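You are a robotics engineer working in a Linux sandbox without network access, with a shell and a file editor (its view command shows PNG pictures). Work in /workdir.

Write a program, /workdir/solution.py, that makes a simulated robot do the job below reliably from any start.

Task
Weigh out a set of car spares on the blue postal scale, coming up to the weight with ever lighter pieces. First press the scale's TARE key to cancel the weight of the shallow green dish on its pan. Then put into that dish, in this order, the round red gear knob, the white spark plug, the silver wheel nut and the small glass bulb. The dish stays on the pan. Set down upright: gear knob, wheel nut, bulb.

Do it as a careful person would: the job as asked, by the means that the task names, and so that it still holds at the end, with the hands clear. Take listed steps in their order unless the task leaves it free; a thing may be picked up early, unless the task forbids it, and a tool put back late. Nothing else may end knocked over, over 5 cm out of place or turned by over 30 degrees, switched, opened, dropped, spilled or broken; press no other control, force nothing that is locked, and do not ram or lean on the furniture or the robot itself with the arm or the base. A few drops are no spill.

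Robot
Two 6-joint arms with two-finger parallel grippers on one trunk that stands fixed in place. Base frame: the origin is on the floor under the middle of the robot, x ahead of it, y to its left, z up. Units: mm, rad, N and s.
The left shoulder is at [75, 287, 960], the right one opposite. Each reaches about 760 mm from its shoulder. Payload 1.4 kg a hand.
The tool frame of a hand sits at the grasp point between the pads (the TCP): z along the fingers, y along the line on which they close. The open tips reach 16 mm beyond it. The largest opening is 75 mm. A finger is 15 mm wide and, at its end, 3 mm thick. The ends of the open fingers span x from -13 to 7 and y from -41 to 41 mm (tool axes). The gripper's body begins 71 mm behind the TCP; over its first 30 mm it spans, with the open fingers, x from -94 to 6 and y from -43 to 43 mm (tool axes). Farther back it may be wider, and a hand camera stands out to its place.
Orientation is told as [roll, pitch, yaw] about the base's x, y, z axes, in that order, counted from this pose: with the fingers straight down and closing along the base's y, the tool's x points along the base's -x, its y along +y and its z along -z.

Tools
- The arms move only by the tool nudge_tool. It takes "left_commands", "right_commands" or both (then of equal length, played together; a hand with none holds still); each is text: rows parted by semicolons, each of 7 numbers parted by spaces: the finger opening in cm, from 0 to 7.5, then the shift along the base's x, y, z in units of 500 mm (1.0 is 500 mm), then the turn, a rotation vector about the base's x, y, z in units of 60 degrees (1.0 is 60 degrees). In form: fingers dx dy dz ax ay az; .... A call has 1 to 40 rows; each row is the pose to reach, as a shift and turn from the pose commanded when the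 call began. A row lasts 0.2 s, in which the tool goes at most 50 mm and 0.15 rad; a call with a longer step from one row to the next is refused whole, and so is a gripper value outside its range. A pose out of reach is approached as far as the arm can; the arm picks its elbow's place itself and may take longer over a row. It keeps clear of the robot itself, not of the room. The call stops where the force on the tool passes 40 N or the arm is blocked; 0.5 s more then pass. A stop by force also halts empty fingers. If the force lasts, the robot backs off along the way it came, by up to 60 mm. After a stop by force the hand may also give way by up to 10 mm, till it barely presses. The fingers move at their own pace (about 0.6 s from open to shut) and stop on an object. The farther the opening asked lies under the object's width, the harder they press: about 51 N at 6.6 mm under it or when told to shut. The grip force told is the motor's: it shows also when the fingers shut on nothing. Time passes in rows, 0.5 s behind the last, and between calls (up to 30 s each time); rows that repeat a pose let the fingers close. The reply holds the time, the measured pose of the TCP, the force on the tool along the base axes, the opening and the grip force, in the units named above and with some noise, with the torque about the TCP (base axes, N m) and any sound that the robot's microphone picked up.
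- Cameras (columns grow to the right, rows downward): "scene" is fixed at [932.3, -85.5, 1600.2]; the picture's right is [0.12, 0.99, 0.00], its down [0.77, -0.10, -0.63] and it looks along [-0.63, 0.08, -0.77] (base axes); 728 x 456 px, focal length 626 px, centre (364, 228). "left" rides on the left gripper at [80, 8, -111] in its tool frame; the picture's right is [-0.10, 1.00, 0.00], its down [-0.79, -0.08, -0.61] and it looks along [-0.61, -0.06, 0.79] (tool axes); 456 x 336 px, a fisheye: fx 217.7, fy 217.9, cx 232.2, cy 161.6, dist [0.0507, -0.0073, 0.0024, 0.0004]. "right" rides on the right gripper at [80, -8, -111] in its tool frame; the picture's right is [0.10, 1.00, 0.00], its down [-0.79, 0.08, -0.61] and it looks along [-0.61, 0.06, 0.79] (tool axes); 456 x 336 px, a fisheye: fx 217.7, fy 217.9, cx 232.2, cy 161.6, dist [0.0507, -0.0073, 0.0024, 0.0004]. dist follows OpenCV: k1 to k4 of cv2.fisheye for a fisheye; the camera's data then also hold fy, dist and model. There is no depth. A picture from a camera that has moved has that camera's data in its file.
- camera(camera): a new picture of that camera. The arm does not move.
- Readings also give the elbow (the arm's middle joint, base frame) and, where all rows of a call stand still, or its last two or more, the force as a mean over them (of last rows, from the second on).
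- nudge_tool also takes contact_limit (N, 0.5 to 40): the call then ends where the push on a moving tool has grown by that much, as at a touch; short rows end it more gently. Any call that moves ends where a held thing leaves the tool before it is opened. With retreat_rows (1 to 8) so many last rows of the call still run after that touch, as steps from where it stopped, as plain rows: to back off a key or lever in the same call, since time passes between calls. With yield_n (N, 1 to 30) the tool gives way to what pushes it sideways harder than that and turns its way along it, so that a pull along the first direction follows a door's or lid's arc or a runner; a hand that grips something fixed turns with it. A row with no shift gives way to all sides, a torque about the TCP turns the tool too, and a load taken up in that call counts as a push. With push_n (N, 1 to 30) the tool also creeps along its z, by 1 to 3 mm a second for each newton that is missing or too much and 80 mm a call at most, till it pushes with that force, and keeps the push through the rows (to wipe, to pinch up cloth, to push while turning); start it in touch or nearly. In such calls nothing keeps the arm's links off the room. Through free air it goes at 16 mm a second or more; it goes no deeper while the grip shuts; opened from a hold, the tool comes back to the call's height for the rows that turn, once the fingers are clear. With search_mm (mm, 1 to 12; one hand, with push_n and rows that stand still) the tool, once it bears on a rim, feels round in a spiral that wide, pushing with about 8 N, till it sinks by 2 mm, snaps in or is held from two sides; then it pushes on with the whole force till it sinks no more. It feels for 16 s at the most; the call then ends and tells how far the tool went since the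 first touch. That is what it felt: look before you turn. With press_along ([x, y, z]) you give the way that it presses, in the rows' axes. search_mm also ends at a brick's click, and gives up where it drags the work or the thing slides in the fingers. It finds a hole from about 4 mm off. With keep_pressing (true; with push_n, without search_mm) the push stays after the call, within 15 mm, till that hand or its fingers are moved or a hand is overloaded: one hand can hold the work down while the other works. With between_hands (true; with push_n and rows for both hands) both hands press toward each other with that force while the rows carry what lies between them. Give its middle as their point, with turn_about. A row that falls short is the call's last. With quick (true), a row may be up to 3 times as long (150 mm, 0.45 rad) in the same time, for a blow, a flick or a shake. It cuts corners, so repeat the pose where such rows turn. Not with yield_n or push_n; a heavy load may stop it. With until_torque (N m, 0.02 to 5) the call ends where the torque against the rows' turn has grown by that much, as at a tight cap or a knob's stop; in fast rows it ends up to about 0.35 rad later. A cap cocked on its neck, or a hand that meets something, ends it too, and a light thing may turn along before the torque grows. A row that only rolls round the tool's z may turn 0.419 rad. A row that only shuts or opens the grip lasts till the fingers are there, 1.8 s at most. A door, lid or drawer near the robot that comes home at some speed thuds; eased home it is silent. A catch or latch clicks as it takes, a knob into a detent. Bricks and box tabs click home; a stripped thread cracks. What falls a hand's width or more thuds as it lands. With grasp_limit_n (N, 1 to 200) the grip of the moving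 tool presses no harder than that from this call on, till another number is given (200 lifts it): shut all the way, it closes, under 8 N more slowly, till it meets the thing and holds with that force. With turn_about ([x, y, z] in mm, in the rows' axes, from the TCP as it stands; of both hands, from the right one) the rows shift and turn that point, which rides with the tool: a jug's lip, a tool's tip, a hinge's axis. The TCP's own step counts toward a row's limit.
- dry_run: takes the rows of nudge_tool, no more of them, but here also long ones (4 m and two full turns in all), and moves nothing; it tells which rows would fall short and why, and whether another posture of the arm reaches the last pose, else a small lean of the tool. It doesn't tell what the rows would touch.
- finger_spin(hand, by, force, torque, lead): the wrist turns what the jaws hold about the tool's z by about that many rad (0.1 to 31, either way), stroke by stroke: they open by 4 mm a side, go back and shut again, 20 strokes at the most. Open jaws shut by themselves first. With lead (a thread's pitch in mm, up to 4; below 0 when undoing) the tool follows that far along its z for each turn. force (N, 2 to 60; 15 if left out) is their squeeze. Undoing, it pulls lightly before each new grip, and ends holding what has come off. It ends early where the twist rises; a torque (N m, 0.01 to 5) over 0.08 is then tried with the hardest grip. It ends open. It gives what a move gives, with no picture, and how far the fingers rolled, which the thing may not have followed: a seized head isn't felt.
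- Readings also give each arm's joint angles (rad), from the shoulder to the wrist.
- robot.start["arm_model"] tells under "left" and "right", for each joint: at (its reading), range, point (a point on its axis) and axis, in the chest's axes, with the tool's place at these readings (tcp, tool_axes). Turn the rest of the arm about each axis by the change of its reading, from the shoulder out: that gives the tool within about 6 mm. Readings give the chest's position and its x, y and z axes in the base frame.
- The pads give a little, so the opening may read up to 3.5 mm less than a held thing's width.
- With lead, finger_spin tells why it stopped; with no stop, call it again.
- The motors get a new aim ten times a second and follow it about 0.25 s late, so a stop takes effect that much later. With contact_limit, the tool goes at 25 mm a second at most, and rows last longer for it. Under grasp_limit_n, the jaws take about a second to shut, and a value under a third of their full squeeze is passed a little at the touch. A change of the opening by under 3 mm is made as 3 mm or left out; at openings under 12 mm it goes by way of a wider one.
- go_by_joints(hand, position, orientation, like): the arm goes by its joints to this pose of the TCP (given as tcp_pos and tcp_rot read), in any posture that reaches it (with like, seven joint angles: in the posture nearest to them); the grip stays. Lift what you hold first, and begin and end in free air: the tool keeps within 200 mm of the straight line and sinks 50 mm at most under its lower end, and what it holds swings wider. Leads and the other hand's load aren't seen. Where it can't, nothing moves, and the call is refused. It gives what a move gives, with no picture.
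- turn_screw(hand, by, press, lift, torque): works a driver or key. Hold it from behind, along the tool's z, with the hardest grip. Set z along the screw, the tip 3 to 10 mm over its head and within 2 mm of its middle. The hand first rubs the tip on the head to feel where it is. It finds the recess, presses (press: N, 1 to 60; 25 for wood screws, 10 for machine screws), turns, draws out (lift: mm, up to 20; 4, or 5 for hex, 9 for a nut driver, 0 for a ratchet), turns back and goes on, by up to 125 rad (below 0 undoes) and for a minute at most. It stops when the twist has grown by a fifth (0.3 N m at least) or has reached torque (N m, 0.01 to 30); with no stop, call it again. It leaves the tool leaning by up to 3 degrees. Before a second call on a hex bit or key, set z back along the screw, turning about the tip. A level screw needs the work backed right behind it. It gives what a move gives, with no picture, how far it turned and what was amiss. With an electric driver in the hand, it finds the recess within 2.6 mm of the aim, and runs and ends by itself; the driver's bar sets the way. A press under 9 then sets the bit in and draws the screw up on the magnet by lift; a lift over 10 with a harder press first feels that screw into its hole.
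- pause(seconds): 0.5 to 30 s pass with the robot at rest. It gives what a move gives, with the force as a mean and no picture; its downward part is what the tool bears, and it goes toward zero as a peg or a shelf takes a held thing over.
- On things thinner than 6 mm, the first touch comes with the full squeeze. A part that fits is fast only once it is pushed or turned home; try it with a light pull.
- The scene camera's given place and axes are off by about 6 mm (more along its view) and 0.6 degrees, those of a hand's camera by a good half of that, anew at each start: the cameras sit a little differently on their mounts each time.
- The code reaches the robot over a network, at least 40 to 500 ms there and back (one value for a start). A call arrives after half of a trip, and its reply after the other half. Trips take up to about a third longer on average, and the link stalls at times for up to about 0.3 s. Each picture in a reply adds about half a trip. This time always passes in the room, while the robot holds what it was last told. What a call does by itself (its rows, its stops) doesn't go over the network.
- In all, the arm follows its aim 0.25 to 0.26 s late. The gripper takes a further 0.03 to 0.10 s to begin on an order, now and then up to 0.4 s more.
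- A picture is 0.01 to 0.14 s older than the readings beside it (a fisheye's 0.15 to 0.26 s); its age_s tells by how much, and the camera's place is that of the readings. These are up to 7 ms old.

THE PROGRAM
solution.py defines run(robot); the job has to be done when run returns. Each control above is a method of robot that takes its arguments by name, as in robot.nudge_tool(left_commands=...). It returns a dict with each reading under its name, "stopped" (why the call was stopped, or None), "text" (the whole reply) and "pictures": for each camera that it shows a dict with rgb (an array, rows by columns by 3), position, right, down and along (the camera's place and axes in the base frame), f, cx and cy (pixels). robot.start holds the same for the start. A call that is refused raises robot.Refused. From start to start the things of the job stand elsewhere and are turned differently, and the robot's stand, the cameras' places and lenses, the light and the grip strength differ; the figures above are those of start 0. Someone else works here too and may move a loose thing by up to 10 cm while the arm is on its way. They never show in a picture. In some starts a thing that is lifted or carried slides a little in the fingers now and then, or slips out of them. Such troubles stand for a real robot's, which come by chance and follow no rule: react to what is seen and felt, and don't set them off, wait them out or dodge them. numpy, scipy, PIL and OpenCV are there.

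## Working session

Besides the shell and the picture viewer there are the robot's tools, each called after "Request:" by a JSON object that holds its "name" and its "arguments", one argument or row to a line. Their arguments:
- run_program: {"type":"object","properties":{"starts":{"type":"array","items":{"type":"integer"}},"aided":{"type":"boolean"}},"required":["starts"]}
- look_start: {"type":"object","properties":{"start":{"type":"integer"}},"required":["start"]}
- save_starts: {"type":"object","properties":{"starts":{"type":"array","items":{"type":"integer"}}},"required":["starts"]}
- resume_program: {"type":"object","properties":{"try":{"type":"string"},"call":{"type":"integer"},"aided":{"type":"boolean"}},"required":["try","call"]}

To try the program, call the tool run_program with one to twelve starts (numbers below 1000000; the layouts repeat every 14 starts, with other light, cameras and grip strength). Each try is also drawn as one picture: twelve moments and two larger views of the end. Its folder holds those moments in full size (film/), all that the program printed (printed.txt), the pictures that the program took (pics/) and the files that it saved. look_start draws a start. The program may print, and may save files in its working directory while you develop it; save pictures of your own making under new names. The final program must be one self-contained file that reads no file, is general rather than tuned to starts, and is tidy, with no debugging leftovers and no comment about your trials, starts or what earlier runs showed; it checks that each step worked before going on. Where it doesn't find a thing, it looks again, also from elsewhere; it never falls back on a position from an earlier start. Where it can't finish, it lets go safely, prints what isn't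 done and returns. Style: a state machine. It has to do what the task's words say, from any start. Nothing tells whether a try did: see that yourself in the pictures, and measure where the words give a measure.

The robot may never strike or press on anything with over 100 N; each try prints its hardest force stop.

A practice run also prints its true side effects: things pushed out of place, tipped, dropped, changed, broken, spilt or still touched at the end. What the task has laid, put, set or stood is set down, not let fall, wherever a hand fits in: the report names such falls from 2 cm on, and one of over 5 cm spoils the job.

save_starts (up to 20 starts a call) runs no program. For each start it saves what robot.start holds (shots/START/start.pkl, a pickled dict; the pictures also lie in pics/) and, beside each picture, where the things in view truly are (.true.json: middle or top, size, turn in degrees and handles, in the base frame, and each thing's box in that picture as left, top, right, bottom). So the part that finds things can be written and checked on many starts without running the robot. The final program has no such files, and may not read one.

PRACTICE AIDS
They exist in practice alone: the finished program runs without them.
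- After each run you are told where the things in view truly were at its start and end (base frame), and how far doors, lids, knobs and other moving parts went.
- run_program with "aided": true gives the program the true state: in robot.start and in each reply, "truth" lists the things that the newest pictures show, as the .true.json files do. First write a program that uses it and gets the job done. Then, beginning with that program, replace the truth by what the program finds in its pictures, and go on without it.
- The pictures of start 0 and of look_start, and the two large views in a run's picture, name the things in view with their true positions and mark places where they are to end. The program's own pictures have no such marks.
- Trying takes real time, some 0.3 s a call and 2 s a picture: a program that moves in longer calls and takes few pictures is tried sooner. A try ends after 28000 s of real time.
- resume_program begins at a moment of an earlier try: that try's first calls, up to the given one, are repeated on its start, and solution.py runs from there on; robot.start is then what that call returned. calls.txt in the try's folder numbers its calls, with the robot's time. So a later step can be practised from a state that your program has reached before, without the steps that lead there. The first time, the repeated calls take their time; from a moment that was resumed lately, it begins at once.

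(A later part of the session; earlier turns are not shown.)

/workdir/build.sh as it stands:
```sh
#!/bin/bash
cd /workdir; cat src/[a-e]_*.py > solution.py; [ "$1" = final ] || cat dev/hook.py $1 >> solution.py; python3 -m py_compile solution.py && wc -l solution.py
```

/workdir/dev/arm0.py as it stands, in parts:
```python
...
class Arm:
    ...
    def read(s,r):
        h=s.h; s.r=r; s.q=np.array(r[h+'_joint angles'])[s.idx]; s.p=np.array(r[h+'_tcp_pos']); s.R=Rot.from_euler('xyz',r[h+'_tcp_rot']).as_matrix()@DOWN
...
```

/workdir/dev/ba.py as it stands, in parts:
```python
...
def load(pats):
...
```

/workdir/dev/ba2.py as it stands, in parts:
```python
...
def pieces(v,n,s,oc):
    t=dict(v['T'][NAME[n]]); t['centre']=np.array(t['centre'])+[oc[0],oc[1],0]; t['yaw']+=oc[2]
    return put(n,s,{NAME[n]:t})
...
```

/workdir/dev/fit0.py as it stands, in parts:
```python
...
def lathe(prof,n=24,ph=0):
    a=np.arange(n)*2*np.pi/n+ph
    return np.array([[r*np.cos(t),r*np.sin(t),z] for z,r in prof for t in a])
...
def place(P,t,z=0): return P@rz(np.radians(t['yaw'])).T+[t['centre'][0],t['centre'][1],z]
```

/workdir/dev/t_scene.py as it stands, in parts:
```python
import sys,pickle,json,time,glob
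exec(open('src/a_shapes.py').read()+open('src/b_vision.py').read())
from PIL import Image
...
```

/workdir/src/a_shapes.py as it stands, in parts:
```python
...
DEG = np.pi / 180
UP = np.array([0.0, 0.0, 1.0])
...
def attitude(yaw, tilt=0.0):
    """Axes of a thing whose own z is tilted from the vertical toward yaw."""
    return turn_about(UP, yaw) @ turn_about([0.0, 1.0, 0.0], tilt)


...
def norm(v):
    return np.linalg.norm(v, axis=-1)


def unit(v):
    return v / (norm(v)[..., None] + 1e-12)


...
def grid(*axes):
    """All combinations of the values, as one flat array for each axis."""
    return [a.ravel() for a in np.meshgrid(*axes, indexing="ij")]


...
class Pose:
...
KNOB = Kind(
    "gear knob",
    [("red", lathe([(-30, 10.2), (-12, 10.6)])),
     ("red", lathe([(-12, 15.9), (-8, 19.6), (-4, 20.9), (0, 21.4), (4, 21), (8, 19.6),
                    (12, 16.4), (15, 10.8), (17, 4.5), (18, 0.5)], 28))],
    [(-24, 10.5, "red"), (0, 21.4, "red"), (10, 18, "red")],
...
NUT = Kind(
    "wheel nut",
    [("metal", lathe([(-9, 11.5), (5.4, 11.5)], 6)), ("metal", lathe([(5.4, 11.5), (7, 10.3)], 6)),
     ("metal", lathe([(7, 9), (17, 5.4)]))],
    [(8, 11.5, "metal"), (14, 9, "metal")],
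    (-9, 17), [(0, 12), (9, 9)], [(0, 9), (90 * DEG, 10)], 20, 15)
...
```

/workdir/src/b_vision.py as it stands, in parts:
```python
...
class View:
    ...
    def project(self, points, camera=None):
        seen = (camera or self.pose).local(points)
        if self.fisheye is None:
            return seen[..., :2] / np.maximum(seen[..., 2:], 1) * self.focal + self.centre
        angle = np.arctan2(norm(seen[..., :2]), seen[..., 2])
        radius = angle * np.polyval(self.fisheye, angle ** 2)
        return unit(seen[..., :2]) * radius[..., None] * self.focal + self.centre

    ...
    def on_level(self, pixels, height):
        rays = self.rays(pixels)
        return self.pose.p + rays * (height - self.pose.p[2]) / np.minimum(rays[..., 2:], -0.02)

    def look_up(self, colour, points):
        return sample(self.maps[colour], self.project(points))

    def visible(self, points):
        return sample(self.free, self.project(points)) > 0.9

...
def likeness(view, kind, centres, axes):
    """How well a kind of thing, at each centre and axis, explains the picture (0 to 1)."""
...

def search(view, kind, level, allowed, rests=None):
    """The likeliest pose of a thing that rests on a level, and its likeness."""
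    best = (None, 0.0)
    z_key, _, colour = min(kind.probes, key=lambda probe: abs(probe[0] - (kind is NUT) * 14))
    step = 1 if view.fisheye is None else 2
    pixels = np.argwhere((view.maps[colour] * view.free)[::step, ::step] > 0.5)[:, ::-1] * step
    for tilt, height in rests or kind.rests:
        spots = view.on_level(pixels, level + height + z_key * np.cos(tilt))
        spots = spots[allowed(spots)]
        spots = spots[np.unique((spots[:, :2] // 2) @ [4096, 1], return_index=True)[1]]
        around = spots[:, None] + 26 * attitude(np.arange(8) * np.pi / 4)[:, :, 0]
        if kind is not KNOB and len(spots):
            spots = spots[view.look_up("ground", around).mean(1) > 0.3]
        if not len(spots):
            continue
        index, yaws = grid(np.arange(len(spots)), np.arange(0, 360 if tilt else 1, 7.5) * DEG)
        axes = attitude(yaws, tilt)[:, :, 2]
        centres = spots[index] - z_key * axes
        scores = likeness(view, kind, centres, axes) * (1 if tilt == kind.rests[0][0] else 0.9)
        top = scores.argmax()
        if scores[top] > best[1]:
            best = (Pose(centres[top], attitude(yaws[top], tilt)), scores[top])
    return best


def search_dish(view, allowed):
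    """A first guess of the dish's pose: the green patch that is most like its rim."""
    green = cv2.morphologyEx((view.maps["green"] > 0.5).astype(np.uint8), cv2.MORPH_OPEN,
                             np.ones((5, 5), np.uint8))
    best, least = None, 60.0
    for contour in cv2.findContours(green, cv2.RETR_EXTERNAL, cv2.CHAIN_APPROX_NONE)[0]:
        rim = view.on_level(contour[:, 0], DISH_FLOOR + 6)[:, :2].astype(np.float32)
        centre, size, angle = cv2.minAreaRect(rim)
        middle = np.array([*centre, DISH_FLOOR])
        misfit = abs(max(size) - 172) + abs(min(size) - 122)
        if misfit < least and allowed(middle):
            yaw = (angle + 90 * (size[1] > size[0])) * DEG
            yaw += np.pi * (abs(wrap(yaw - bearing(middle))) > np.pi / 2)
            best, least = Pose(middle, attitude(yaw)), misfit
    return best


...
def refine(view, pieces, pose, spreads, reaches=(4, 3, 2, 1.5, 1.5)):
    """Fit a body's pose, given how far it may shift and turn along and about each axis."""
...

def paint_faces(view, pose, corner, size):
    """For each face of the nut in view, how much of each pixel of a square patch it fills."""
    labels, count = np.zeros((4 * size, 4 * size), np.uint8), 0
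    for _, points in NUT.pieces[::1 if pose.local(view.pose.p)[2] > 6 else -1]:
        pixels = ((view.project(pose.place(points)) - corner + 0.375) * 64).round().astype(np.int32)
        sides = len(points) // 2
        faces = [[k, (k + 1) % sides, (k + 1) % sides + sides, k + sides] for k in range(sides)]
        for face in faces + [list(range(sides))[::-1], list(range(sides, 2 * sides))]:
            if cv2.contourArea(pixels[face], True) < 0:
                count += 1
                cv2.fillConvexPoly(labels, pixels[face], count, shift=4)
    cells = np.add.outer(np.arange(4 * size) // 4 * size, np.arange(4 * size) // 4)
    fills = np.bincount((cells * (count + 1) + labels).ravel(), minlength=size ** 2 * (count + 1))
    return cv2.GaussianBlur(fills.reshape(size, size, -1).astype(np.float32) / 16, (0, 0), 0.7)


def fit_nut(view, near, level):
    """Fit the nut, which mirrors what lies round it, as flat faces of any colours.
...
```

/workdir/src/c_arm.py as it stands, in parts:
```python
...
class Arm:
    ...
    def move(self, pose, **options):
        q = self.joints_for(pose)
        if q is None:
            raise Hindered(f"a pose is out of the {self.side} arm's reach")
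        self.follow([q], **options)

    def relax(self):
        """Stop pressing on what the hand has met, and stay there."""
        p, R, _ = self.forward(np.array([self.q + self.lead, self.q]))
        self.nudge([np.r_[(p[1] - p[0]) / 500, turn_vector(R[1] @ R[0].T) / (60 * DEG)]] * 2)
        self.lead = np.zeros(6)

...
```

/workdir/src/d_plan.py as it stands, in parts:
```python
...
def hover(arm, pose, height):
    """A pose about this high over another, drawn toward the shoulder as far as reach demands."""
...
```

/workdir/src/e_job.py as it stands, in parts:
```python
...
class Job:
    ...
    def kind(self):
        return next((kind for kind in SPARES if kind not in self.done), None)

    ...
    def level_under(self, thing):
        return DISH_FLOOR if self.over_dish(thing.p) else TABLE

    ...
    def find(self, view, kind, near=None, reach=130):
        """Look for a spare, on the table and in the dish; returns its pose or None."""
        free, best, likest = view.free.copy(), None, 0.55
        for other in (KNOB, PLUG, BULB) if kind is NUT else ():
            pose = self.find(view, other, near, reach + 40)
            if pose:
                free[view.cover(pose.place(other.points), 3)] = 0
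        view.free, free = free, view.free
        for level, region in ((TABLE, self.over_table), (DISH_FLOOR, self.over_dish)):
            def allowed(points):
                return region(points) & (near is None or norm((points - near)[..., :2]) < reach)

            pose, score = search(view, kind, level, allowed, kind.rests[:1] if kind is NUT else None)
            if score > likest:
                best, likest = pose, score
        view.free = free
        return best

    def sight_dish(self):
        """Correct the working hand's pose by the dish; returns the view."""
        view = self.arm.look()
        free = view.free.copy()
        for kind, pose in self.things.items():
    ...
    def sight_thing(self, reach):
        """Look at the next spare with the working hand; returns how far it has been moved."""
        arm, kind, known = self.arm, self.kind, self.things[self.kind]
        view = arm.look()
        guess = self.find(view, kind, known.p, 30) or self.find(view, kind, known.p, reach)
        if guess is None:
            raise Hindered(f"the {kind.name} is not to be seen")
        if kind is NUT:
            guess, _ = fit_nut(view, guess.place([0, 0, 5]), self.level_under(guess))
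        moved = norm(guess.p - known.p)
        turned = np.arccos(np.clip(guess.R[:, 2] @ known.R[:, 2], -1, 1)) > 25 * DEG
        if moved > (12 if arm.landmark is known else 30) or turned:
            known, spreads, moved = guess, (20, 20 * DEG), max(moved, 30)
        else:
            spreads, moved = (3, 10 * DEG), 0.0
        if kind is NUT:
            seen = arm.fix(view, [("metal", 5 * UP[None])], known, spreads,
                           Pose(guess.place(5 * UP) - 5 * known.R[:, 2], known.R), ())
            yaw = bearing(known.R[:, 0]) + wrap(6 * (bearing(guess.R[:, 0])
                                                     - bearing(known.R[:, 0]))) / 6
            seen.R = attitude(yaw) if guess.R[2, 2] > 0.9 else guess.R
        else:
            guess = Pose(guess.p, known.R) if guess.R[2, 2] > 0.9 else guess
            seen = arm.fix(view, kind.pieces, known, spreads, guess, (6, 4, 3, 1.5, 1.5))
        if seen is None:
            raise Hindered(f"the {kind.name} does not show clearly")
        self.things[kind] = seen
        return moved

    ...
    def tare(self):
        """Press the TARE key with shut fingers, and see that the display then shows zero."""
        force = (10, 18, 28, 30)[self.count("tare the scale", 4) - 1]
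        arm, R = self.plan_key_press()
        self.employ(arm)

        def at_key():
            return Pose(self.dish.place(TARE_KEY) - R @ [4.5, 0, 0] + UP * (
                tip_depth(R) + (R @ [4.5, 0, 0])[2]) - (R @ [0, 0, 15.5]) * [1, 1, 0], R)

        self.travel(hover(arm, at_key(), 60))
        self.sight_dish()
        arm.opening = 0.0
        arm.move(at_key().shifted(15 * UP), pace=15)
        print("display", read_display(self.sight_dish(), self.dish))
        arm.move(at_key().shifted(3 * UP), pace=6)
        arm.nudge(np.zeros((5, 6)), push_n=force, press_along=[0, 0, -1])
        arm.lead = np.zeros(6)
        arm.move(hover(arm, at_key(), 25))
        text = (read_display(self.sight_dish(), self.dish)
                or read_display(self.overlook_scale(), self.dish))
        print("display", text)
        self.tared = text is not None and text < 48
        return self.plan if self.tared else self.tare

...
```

View /workdir/pics/m.png

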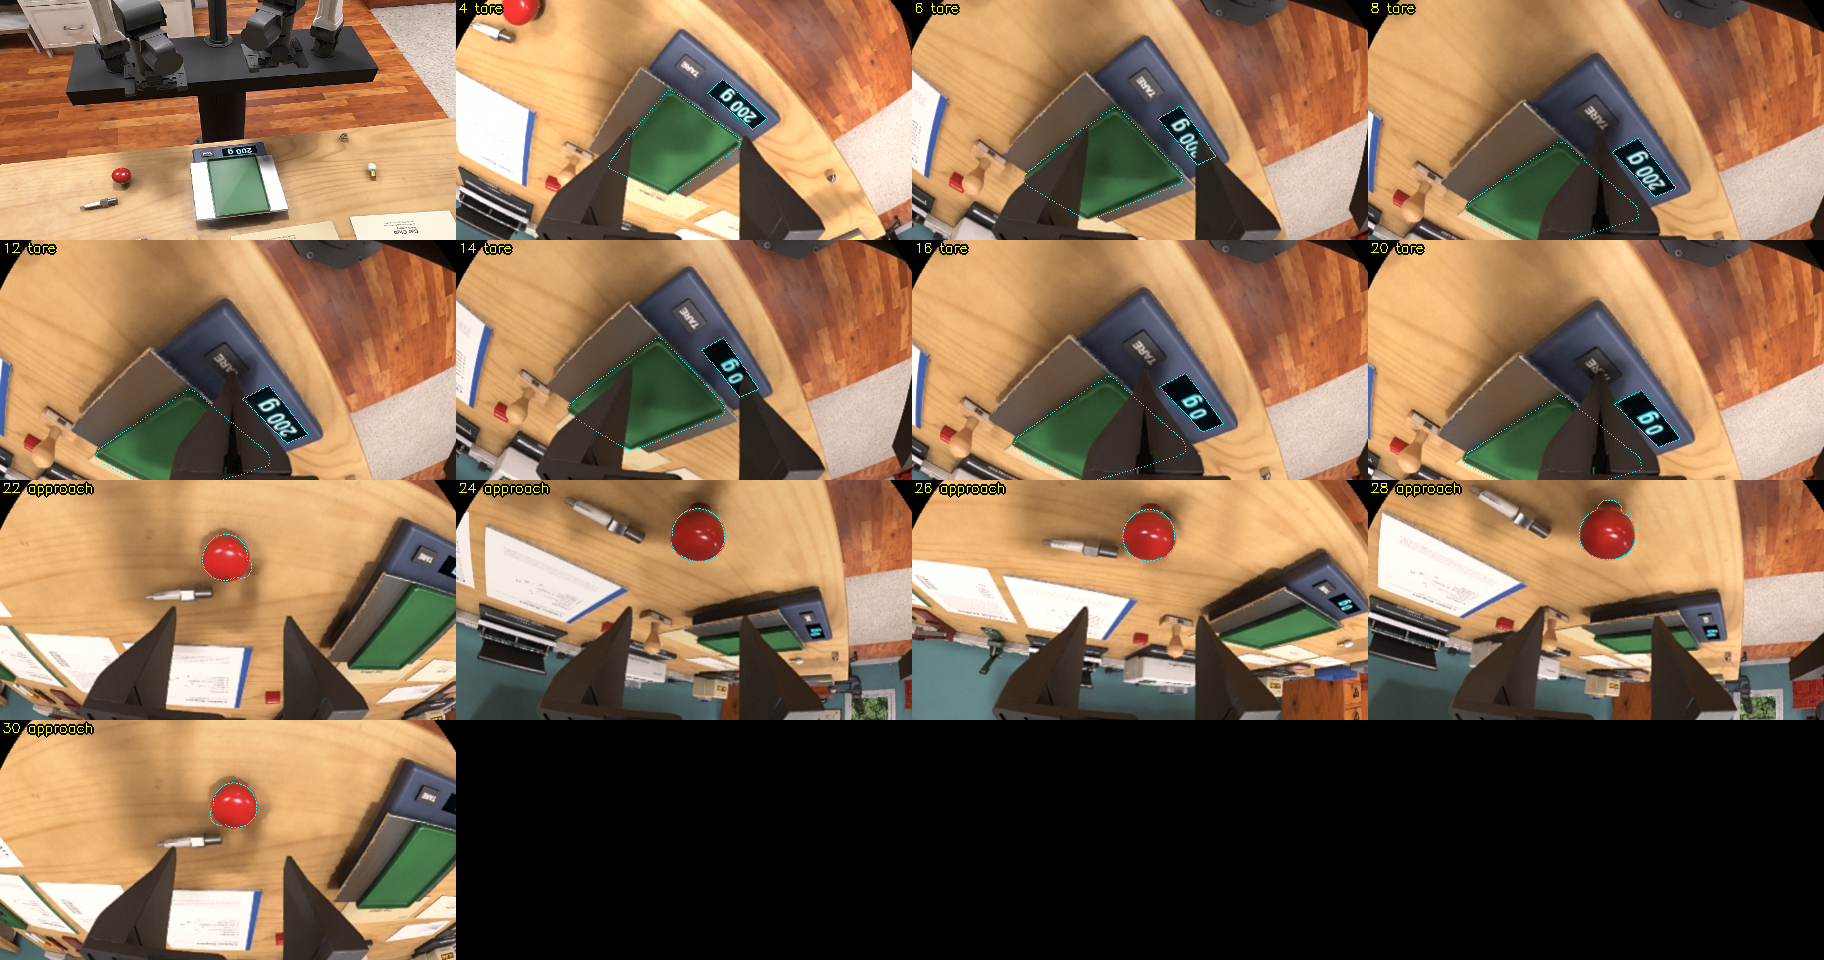

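```bash
cd /workdir && cat > dev/calls.py <<'E'
"""calls.py run range : readings by call"""
exec(open('dev/lib.py').read())
run=glob.glob(f'runs/{sys.argv[1]}')[0]; log=pickle.load(open(run+'/log.pkl','rb'))
sel=eval(sys.argv[2]); n=0
for name,kw,r in log:
    if name in('nudge_tool','camera','pause'): n+=1
    if n not in sel: continue
    if name=='state': print('--',kw['name'],kw['kind'])
    if name=='nudge_tool':
        side='left' if 'left_commands' in kw else 'right'; rows=np.array([[float(v) for v in x.split()] for x in kw[side+'_commands'].split(';')])
        print(n,f"t={r['t']:.1f}",side[0],len(rows),'rows',rows[-1,1:4]*500,'pos',np.array(r[side+'_tcp_pos']),'F',np.array(r[side+'_force']),'w',r[side+'_gripper_width'],r[side+'_gripper_force'],{k:v for k,v in kw.items() if 'comm' not in k} or '',r['stopped'] or '')
    if name=='fix': print('    fix',kw['ok'],'dish' if kw['dish'] else kw['kind'],kw['pose'][0],'hand',kw['hand'][0],'off',kw['offset'],'tw',kw['twist']/DEG,'sd',kw['sd'][:3])
E
python3 dev/calls.py 009_start0 'range(0,23)'; python3 - <<'E'
import pickle
log=pickle.load(open('/workdir/runs/009_start0/log.pkl','rb'))
print(log[15][2]['text'])
E
```

```text
-- survey gear knob
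-- tare gear knob
2 t=6.4 l 15 rows [ 69.  249.   -7.8] pos [329.2 330.  999.1] F [ 4.1 -0.2  1.7] w 75.1 0.1  
3 t=10.2 r 15 rows [118.6  90.3 -43.6] pos [404.2 -82.2 942.5] F [-3.3 -3.2 -0.5] w 75.1 0.0  
    fix True dish [512.2 -14.5 819. ] hand [391.4 -76.5 937.6] off [-12.8   5.7  -4.9] tw [ 0.4 -2.  -2.3] sd [0.9 1.5 1.4]
5 t=14.5 r 15 rows [  4.8   3.9 -56. ] pos [411.6 -76.3 889.4] F [0.9 0.7 1.5] w 75.1 0.0  
    fix True dish [512.2 -14.5 819. ] hand [401.8 -71.9 885.1] off [-9.8  4.4 -4.3] tw [ 0.1 -1.7 -2.6] sd [1.  1.1 1.2]
7 t=16.6 r 5 rows [ -3.6   0.2 -45.5] pos [407.4 -75.5 843.5] F [-2.5 -2.   0.8] w 0.0 38.8  
    fix True dish [512.2 -14.5 819. ] hand [397.7 -71.9 840.5] off [-9.7  3.6 -3. ] tw [-0.1 -0.7 -2.4] sd [0.8 1.1 0.8]
9 t=18.6 r 4 rows [  1.5  -1.9 -12.5] pos [408.9 -75.8 829.1] F [1.  0.8 1.1] w 0.0 39.5  
10 t=20.4 r 5 rows [0. 0. 0.] pos [409.7 -75.2 824.3] F [0.4 0.5 6.4] w 0.0 39.6 {'push_n': 10, 'press_along': [0, 0, -1]} 
11 t=21.8 r 3 rows [ 2.   3.8 39. ] pos [405.6 -76.2 837.4] F [ 0.8  0.  -2.3] w 0.0 39.3  
    fix True dish [512.2 -14.5 819. ] hand [395.6 -72.5 833.9] off [-10.    3.7  -3.5] tw [-0.  -0.4 -2.4] sd [0.8 1.1 0.7]
-- tare gear knob
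13 t=26.2 r 16 rows [ 3.9  0.9 53.7] pos [412.7 -72.5 893.8] F [-1.9  0.  -1.4] w 74.8 0.0  
    fix True dish [512.2 -14.5 819. ] hand [402.3 -67.5 891.1] off [-10.4   5.   -2.7] tw [ 0.1 -0.9 -2.6] sd [0.9 1.1 0.9]
15 t=28.6 r 6 rows [ -3.4  -4.7 -60. ] pos [411.9 -76.7 845.2] F [-0.3  0.9  0.9] w 0.0 35.8  
    fix True dish [512.2 -14.5 819. ] hand [400.5 -71.8 843.7] off [-11.4   4.9  -1.5] tw [ 0.4 -0.6 -2.6] sd [0.8 1.1 0.8]
17 t=30.5 r 4 rows [ -0.2   1.1 -14.2] pos [412.4 -74.3 832.3] F [0.4 0.6 1.8] w 0.0 35.6  
18 t=32.3 r 5 rows [0. 0. 0.] pos [412.6 -74.3 823.6] F [ 0.7  0.4 11. ] w 0.0 35.5 {'push_n': 18, 'press_along': [0, 0, -1]} 
19 t=33.6 r 3 rows [ 2.6 -1.1 38.5] pos [409.6 -78.6 829.4] F [ 0.5  0.2 -2.6] w 0.0 35.3  
    fix True dish [512.2 -14.5 819. ] hand [398.  -74.  827.3] off [-11.6   4.6  -2.1] tw [ 0.3 -0.3 -2.5] sd [0.8 1.2 0.8]
-- plan gear knob
-- approach gear knob
21 t=46.5 r 16 rows [  43.6 -202.5   62.5] pos [ 456.4 -276.1  894.5] F [3.3 0.8 0.3] w 74.8 0.0  
    fix True gear knob [ 448.3 -277.8  801.4] hand [ 445.1 -272.1  890. ] off [-11.3   4.   -4.5] tw [-1.3 -1.1 -2.3] sd [7.9 7.9 2.7]
-- plan gear knob
-- approach gear knob
t: 20.4
left_tcp_pos: [329.2, 330.0, 999.1]
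left_tcp_rot: [0.005, 0.0, 0.002]
left_force: [4.4, -0.2, 3.0]
left_mean force: [3.89, -0.12, 1.46]
left_moment: [0.03, 0.02, 0.04]
left_gripper_width: 75.1
left_gripper_force: 0.0
left_joint angles: [-0.093, 0.162, 0.0, 1.573, 1.405, 1.576, -0.093]
left_elbow: [122.9, 306.3, 1220.9]
right_tcp_pos: [409.7, -75.2, 824.3]
right_tcp_rot: [0.007, -0.162, 0.805]
right_force: [0.4, 0.5, 6.4]
right_mean force: [0.16, 0.29, 5.25]
right_moment: [0.02, 0.01, 0.0]
right_gripper_width: 0.0
right_gripper_force: 39.6
right_joint angles: [0.578, 0.686, 0.0, 1.515, 0.785, 1.529, -0.223]
right_elbow: [216.9, -198.1, 1164.1]
right joints allow a turn about the tool's z of: [2.269, -1.745]
chest position: [-0.1, -0.0, 959.9]
chest axes: [[1.0, 0.0, 0.0001], [0.0, 1.0, 0.0], [-0.0001, 0.0, 1.0]]
heard: click
```

```bash
cd /workdir && python3 - <<'E'
s=open('src/b_vision.py').read()
s=s.replace('''def paint_faces(''','''def fit_knob(view, near, level):
    """Fit the knob's ball, and tell by its neck whether it stands or which way it lies."""
    ball = refine(view, KNOB.pieces[1:], Pose(near, np.eye(3)), [10, 10, 10, 0, 0, 0])[0].p
    neck = lathe([(z, radius) for z in (-28, -25, -22, -19) for radius in (4, 8)], 8)
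    best, most = None, -np.inf
    for tilt, height in KNOB.rests:
        for R in attitude(np.arange(0, 360 if tilt else 1, 5) * DEG, tilt):
            points = Pose(ball, R).place(neck)
            beside_ball = norm(np.cross(unit(points - view.pose.p), ball - view.pose.p)) > 23.5
            votes = (2 * view.look_up("red", points) - 1) @ (beside_ball & view.visible(points))
            if votes - 8 * tilt > most:
                best = Pose(view.on_level(view.project(ball), level + height), R)
                most = votes - 8 * tilt
    return best


def paint_faces(''')
s=s.replace('''def search(view, kind, level, allowed, rests=None):
    """The likeliest pose of a thing that rests on a level, and its likeness."""
    best = (None, 0.0)
''','''def search(view, kind, level, allowed):
    """The likeliest pose of a thing that rests on a level the right way up, and its likeness."""
    tilt, height = kind.rests[0]
''')
a=s.index("    for tilt, height in rests or kind.rests:"); b=s.index("def search_dish")
s=s[:a]+'''    spots = view.on_level(pixels, level + height + z_key * np.cos(tilt))
    spots = spots[allowed(spots)]
    spots = spots[np.unique((spots[:, :2] // 2) @ [4096, 1], return_index=True)[1]]
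    if kind is not KNOB and len(spots):
        around = spots[:, None] + 26 * attitude(np.arange(8) * np.pi / 4)[:, :, 0]
        spots = spots[view.look_up("ground", around).mean(1) > 0.3]
    if not len(spots):
        return None, 0.0
    index, yaws = grid(np.arange(len(spots)), np.arange(0, 360 if tilt else 1, 7.5) * DEG)
    axes = attitude(yaws, tilt)[:, :, 2]
    centres = spots[index] - z_key * axes
    scores = likeness(view, kind, centres, axes)
    top = scores.argmax()
    return Pose(centres[top], attitude(yaws[top], tilt)), scores[top]


'''+s[b:]
open('src/b_vision.py','w').write(s)

s=open('src/e_job.py').read()
s=s.replace("search(view, kind, level, allowed, kind.rests[:1] if kind is NUT else None)","search(view, kind, level, allowed)")
s=s.replace('''        view.free = free
        return best
''','''        view.free = free
        if best and kind is KNOB:
            return fit_knob(view, best.p, self.level_under(best))
        if best and kind is NUT and view.fisheye:
            return fit_nut(view, best.place(5 * UP), self.level_under(best))[0]
        return best
''')
s=s.replace('''        if kind is NUT:
            guess, _ = fit_nut(view, guess.place([0, 0, 5]), self.level_under(guess))
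''','')
s=s.replace('''        if kind is NUT:
            pose, _ = fit_nut(view, pose.place(5 * UP), self.level_under(pose))
''','')
s=s.replace('''        arm.move(hover(arm, at_key(), 25))
''','''        arm.reach(hover(arm, at_key(), 25))
        self.robot.pause(seconds=2)
''')
open('src/e_job.py','w').write(s)

s=open('src/c_arm.py').read()
s=s.replace('''    def relax(self):''','''    def reach(self, pose, tolerance=4.0, **options):
        """Move, and move again as long as the hand has not got there."""
        for _ in range(4):
            self.move(pose, **options)
            if norm(self.pose.p - pose.p) < tolerance:
                return

    def relax(self):''')
open('src/c_arm.py','w').write(s)
E
./build.sh
```

```text
1466 solution.py
```

Request:
{"name": "run_program", "arguments": {
  "starts": [0],
  "aided": true
}}

```text
start 0: the simulator could not run this start; take another
```

Request:
{"name": "run_program", "arguments": {
  "starts": [1],
  "aided": true
}}

```text
start 1: the program ran to its end; ended at 519 s after 291 calls; force stops 0; side effects: none; picture: runs/011_start1/film.png
truly, at the start (base frame, mm): postal scale tare key middle [428.0, -89.0, 809.0], slid to -0.0 (shut 0.0, open 3.0); gear knob middle [514.0, -207.0, 804.0], turned -4.0 degrees; coin dish top [539.0, -27.0, 819.0], turned 3.0 degrees; spark plug middle [435.0, -241.0, 789.0], turned 22.0 degrees; wheel nut middle [410.0, 206.0, 793.0], turned 153.0 degrees; tail lamp bulb middle [489.0, 155.0, 790.0], turned 111.0 degrees; postal scale middle [511.0, -29.0, 798.0], turned -87.0 degrees; coin dish middle [539.0, -27.0, 822.0], turned 3.0 degrees; rubber stamp middle [690.0, -128.0, 819.0], turned -87.0 degrees; envelope middle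 [704.0, 63.0, 782.0], turned -85.0 degrees
truly, at the end (base frame, mm): postal scale tare key middle [428.0, -89.0, 809.0], slid to -0.0 (shut 0.0, open 3.0); gear knob middle [584.0, -32.0, 844.0], turned -2.0 degrees; coin dish top [539.0, -27.0, 819.0], turned 3.0 degrees; spark plug middle [483.0, -32.0, 829.0], turned 166.0 degrees; wheel nut middle [557.0, -14.0, 833.0], turned 137.0 degrees; tail lamp bulb middle [519.0, -52.0, 830.0], turned 52.0 degrees; postal scale middle [511.0, -29.0, 798.0], turned -87.0 degrees; coin dish middle [539.0, -27.0, 822.0], turned 3.0 degrees; envelope middle [688.0, 322.0, 782.0], turned -91.0 degrees
truly, parts that move: postal scale tare key slides from 0 (shut) to 3 (open) mm: -0 at the start, -0 to 3 on the way, -0 at the end; postage meter print key slides from 0 (shut) to 3 (open) mm: -0 at the start, -0 to -0 on the way, -0 at the end
e gear knob does not show clearly
[144] t=275 recover gear knob
[146] t=278 survey gear knob
[148] t=281 plan gear knob
    right lean 30 twist 30 open 75 cost 2.5/2.5 at [ 44. -10.  18.] thing [589. -27. 849.]
[148] t=281 approach gear knob
[150] t=289 descend gear knob
miss [ 3.   4.2 11.9]
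miss [0.  3.4 7.9]
miss [ 1.1  3.1 11.4]
miss [1.3 1.5 1.6]
[160] t=297 close gear knob
width 42.8
[161] t=301 carry gear knob
[163] t=306 set_down gear knob
rest [-0.2  1.  -1. ]
[170] t=315 inspect gear knob
[172] t=317 plan spark plug
    right lean 15 twist 0 open 46 cost 0.8/1.4 at [-47.   0.   9.] thing [ 443. -246.  789.]
[172] t=317 approach spark plug
[174] t=327 descend spark plug
miss [3.1 3.6 1.8]
miss [1.9 1.2 1. ]
[184] t=338 close spark plug
width 14.6
[185] t=342 carry spark plug
[187] t=350 set_down spark plug
rest [-2.3 -0.7  6.1]
[194] t=359 inspect spark plug
[196] t=362 plan wheel nut
    left lean 30 twist 330 open 50 cost 1.4/1.8 at [11. 20. 13.] thing [417. 205. 789.]
[196] t=362 approach wheel nut
[201] t=377 descend wheel nut
miss [1.1 0.4 0.8]
[207] t=385 close wheel nut
width 21.1
[208] t=390 carry wheel nut
[210] t=395 set_down wheel nut
rest [ 5.7 -4.3  3.8]
[217] t=405 inspect wheel nut
[219] t=406 plan bulb
    left lean 30 twist 180 open 50 cost 1.5/2.1 at [ -7. -24.  10.] thing [488. 154. 790.]
[219] t=406 approach bulb
[221] t=412 descend bulb
miss [4.1 1.4 1.1]
[232] t=424 plan bulb
    left lean 30 twist 180 open 50 cost 1.7/3.4 at [-18. -24.  10.] thing [488. 156. 790.]
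[232] t=424 approach bulb
[234] t=428 descend bulb
[241] t=436 plan bulb
    left lean 30 twist 180 open 50 cost 1.6/3.2 at [-18. -24.  10.] thing [489. 154. 790.]
[241] t=436 approach bulb
[243] t=441 descend bulb
miss [2.9 0.8 0.8]
[254] t=454 plan bulb
    left lean 38 twist 180 open 50 cost 2.8/3.3 at [ -7. -24.  11.] thing [490. 155. 790.]
[254] t=454 approach bulb
[256] t=458 plan bulb
    left lean 38 twist 180 open 50 cost 2.8/3.3 at [ -7. -24.  11.] thing [494. 156. 790.]
[256] t=458 approach bulb
[258] t=462 descend bulb
descend: the bulb is not to be seen
[264] t=469 recover bulb
[266] t=472 survey bulb
[269] t=479 plan bulb
    left lean 30 twist 180 open 50 cost 1.5/3.1 at [-18. -24.  10.] thing [488. 154. 790.]
[269] t=479 approach bulb
[272] t=488 descend bulb
miss [1.5 1.8 0.6]
[278] t=494 close bulb
width 17.7
[279] t=498 carry bulb
[281] t=503 set_down bulb
rest [ 2.4 -3.5  5.8]
[288] t=513 inspect bulb
[290] t=514 plan 
[290] t=514 finish 
Done.
```

```bash
cd /workdir && head -c 4200 runs/011_start1/printed.txt; python3 dev/show.py 011_start1 'range(12,62)' 4 1
```

```text
[0] t=0 survey gear knob
[1] t=0 tare gear knob
display None
   [15] stopped=None ['heard: click']
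display 34
[14] t=23 plan gear knob
    right lean 38 twist 15 open 75 cost 2.6/2.6 at [ 44. -10.  19.] thing [ 519. -203.  810.]
[14] t=23 approach gear knob
[16] t=37 descend gear knob
[21] t=42 plan gear knob
    right lean 38 twist 15 open 75 cost 2.6/2.7 at [44. 10. 19.] thing [ 518. -205.  810.]
[21] t=42 approach gear knob
[23] t=49 descend gear knob
[28] t=55 plan gear knob
    right lean 38 twist 180 open 75 cost 3.2/9.0 at [-130. -290.  -20.] thing [ 547. -195.  801.]
[28] t=55 approach gear knob
[30] t=61 plan gear knob
    right lean 30 twist 15 open 75 cost 1.4/2.1 at [ 44. -10.  18.] thing [ 514. -205.  810.]
[30] t=61 approach gear knob
[32] t=68 descend gear knob
descend: the gear knob does not show clearly
[36] t=72 recover gear knob
[38] t=75 survey gear knob
[40] t=79 plan gear knob
    right lean 30 twist 15 open 75 cost 1.4/1.8 at [ 44. -10.  18.] thing [ 519. -203.  810.]
[40] t=79 approach gear knob
[42] t=87 descend gear knob
descend: the gear knob does not show clearly
[46] t=91 recover gear knob
[48] t=94 survey gear knob
[51] t=101 plan gear knob
    right lean 30 twist 15 open 75 cost 1.4/1.4 at [ 44. -10.  18.] thing [ 519. -203.  810.]
[51] t=101 approach gear knob
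[54] t=113 descend gear knob
descend: the gear knob does not show clearly
[58] t=116 recover gear knob
[60] t=119 survey gear knob
[63] t=127 plan gear knob
    right lean 30 twist 15 open 75 cost 1.4/1.4 at [ 44. -10.  18.] thing [ 519. -204.  810.]
[63] t=127 approach gear knob
[66] t=139 descend gear knob
miss [0.3 0.2 2.3]
[70] t=142 close gear knob
width 43.1
[71] t=146 carry gear knob
[73] t=151 set_down gear knob
rest [2.2 1.7 2.4]
[80] t=160 inspect gear knob
inspect: the dish is not where it was
[82] t=162 recover gear knob
[83] t=163 survey gear knob
[85] t=167 plan gear knob
    right lean 30 twist 30 open 75 cost 2.3/2.3 at [ 44. -10.  18.] thing [590. -26. 849.]
[85] t=167 approach gear knob
[87] t=174 descend gear knob
miss [1.6 3.5 6.3]
[94] t=181 plan gear knob
    right lean 30 twist 45 open 75 cost 2.1/2.1 at [ 44. -10.  18.] thing [587. -28. 849.]
[94] t=181 approach gear knob
[96] t=186 descend gear knob
miss [0.2 1.3 3.4]
miss [0.  1.  0.3]
[102] t=192 close gear knob
width 42.8
[103] t=195 carry gear knob
[105] t=200 set_down gear knob
rest [4.4 1.1 2.5]
[112] t=210 inspect gear knob
inspect: the dish is not where it was
[114] t=211 recover gear knob
[115] t=213 survey gear knob
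[118] t=222 plan gear knob
    right lean 30 twist 30 open 75 cost 2.1/2.1 at [ 44. -10.  18.] thing [589. -27. 849.]
[118] t=222 approach gear knob
[121] t=235 descend gear knob
descend: the gear knob does not show clearly
[125] t=238 recover gear knob
[127] t=241 survey gear knob
[130] t=249 plan gear knob
    right lean 30 twist 30 open 75 cost 2.1/2.1 at [ 44. -10.  18.] thing [589. -27. 849.]
[130] t=249 approach gear knob
[133] t=260 descend gear knob
[138] t=265 plan gear knob
    right lean 30 twist 30 open 75 cost 3.1/3.1 at [ 44. -10.  18.] thing [589. -28. 849.]
[138] t=265 approach gear knob
[140] t=271 descend gear knob
descend: the gear knob does not show clearly
[144] t=275 recover gear knob
[146] t=278 survey gear knob
[148] t=281 plan gear knob
    right lean 30 twist 30 open 75 cost 2.5/2.5 at [ 44. -10.  18.] thing [589. -27. 849.]
[148] t=281 approach gear knob
[150] t=289 descend gear knob
miss [ 3.   4.2 11.9]
miss [0.  3.4 7.9]
miss [ 1.1  3.1 11.4]
miss [1.3 1.5 1.6]
[160] t=297 close gear knob
width 42.8
[161] t=301 carry gear knob
[163] t=306 set_down gear knob
rest [-0.2  1.  -1. ]
[170] t=315 inspect gear knob
[172] t=317 plan spark plug
    right lean 15 twist 0 open 46 cost 0.8/1.4 at [-47.   0.   9.] thing [ 443. -246.  789.]
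[172] t=317 approach spark plug
[174] t=327 descend spark plug
miss [3.1 3.6 1.8]
miss [1.9 1.2 1. ]
[184] t=338 close spark plug
width 14.6
[185] t=342 carry spark plug
[187] t=350 set_down spark plug
rest [-2.3 -0.7  6.1]
[194] t=359 inspect spark plug
[196] t=362 plan wheel nut
    left lean 30 twist 330 open 50 cost 1.4/1.8 at [11. 20. 13.] thing [417. 205. 789.]
[196] t=362 approach
```

View /workdir/pics/m.png

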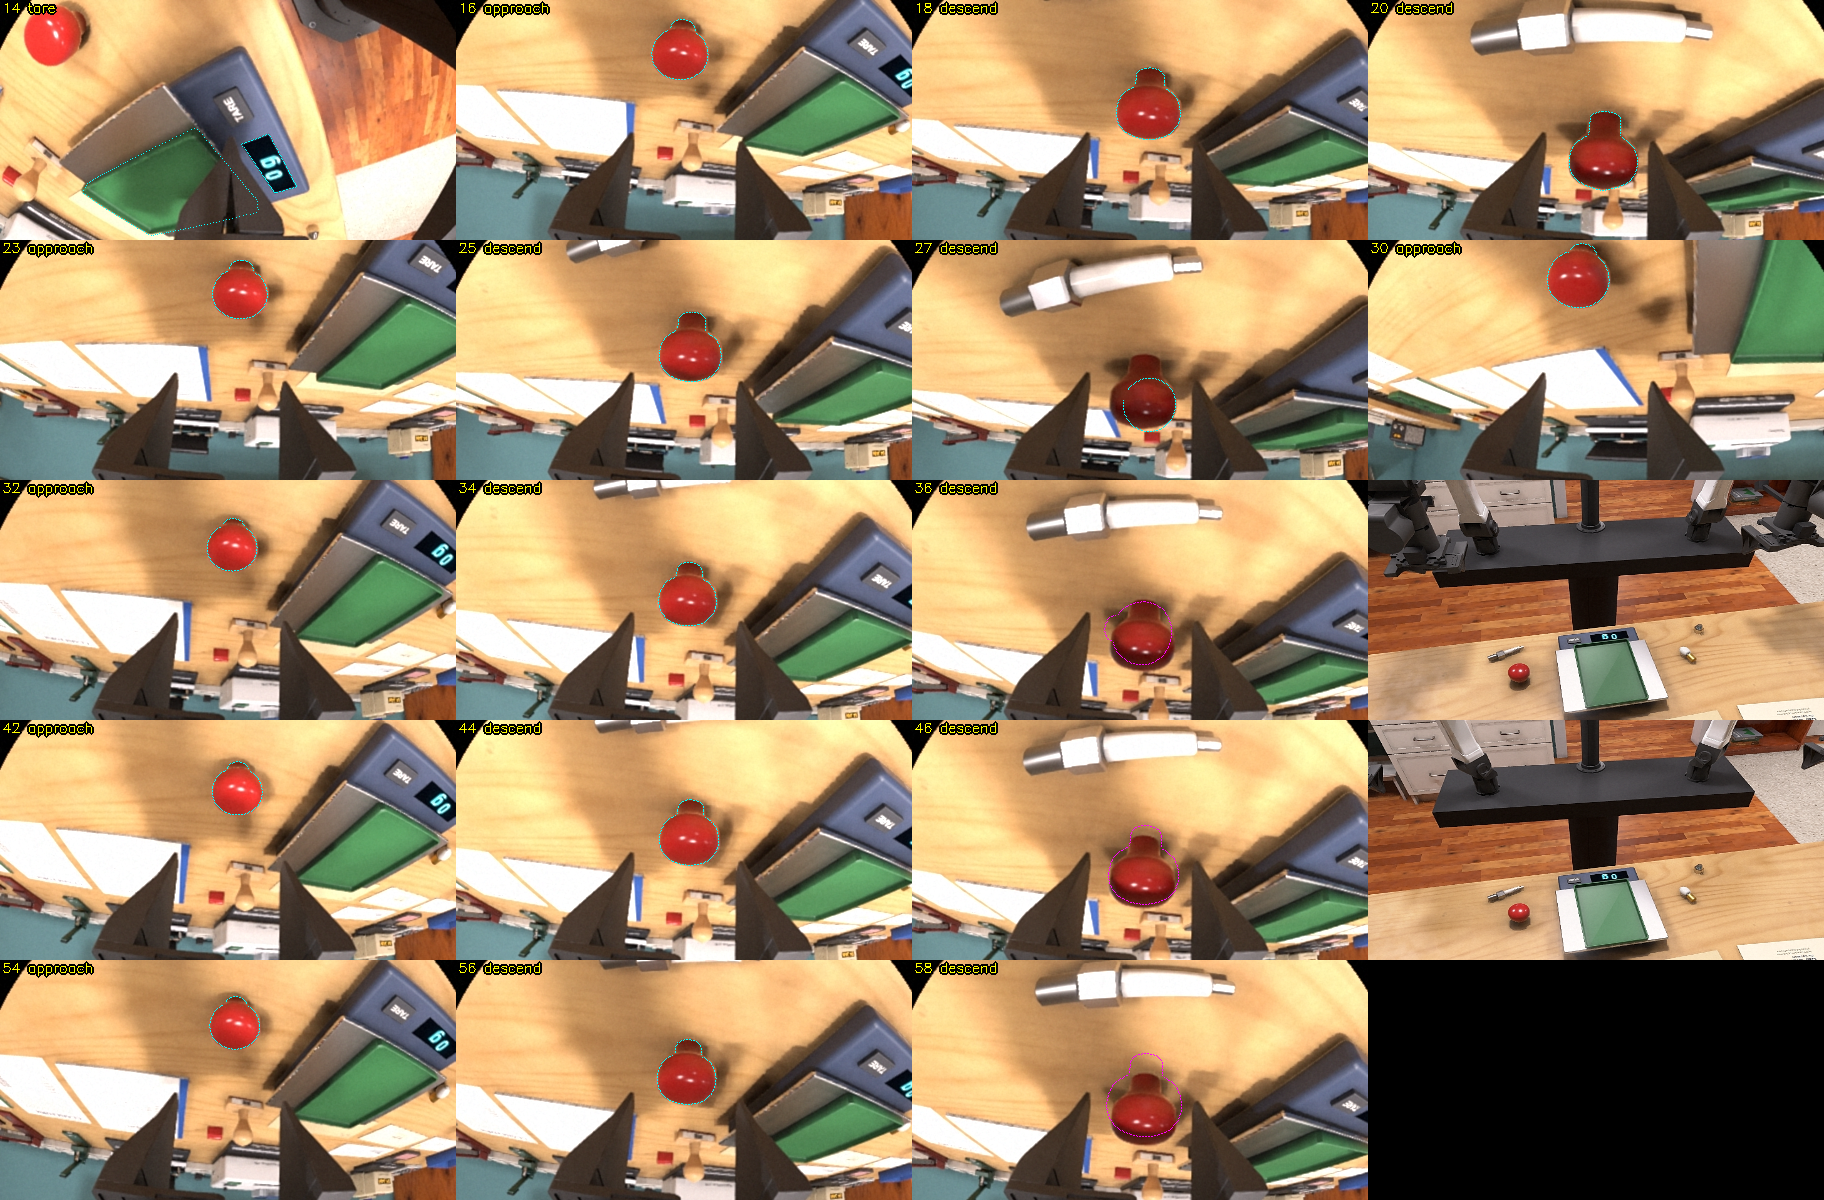

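```bash
cd /workdir && python3 dev/show.py 011_start1 '[74,82,114,172,176,180,181,184,188,196,201,203,207,211,219]+list(range(220,243))' 4 1
```

```text
(no output)
```

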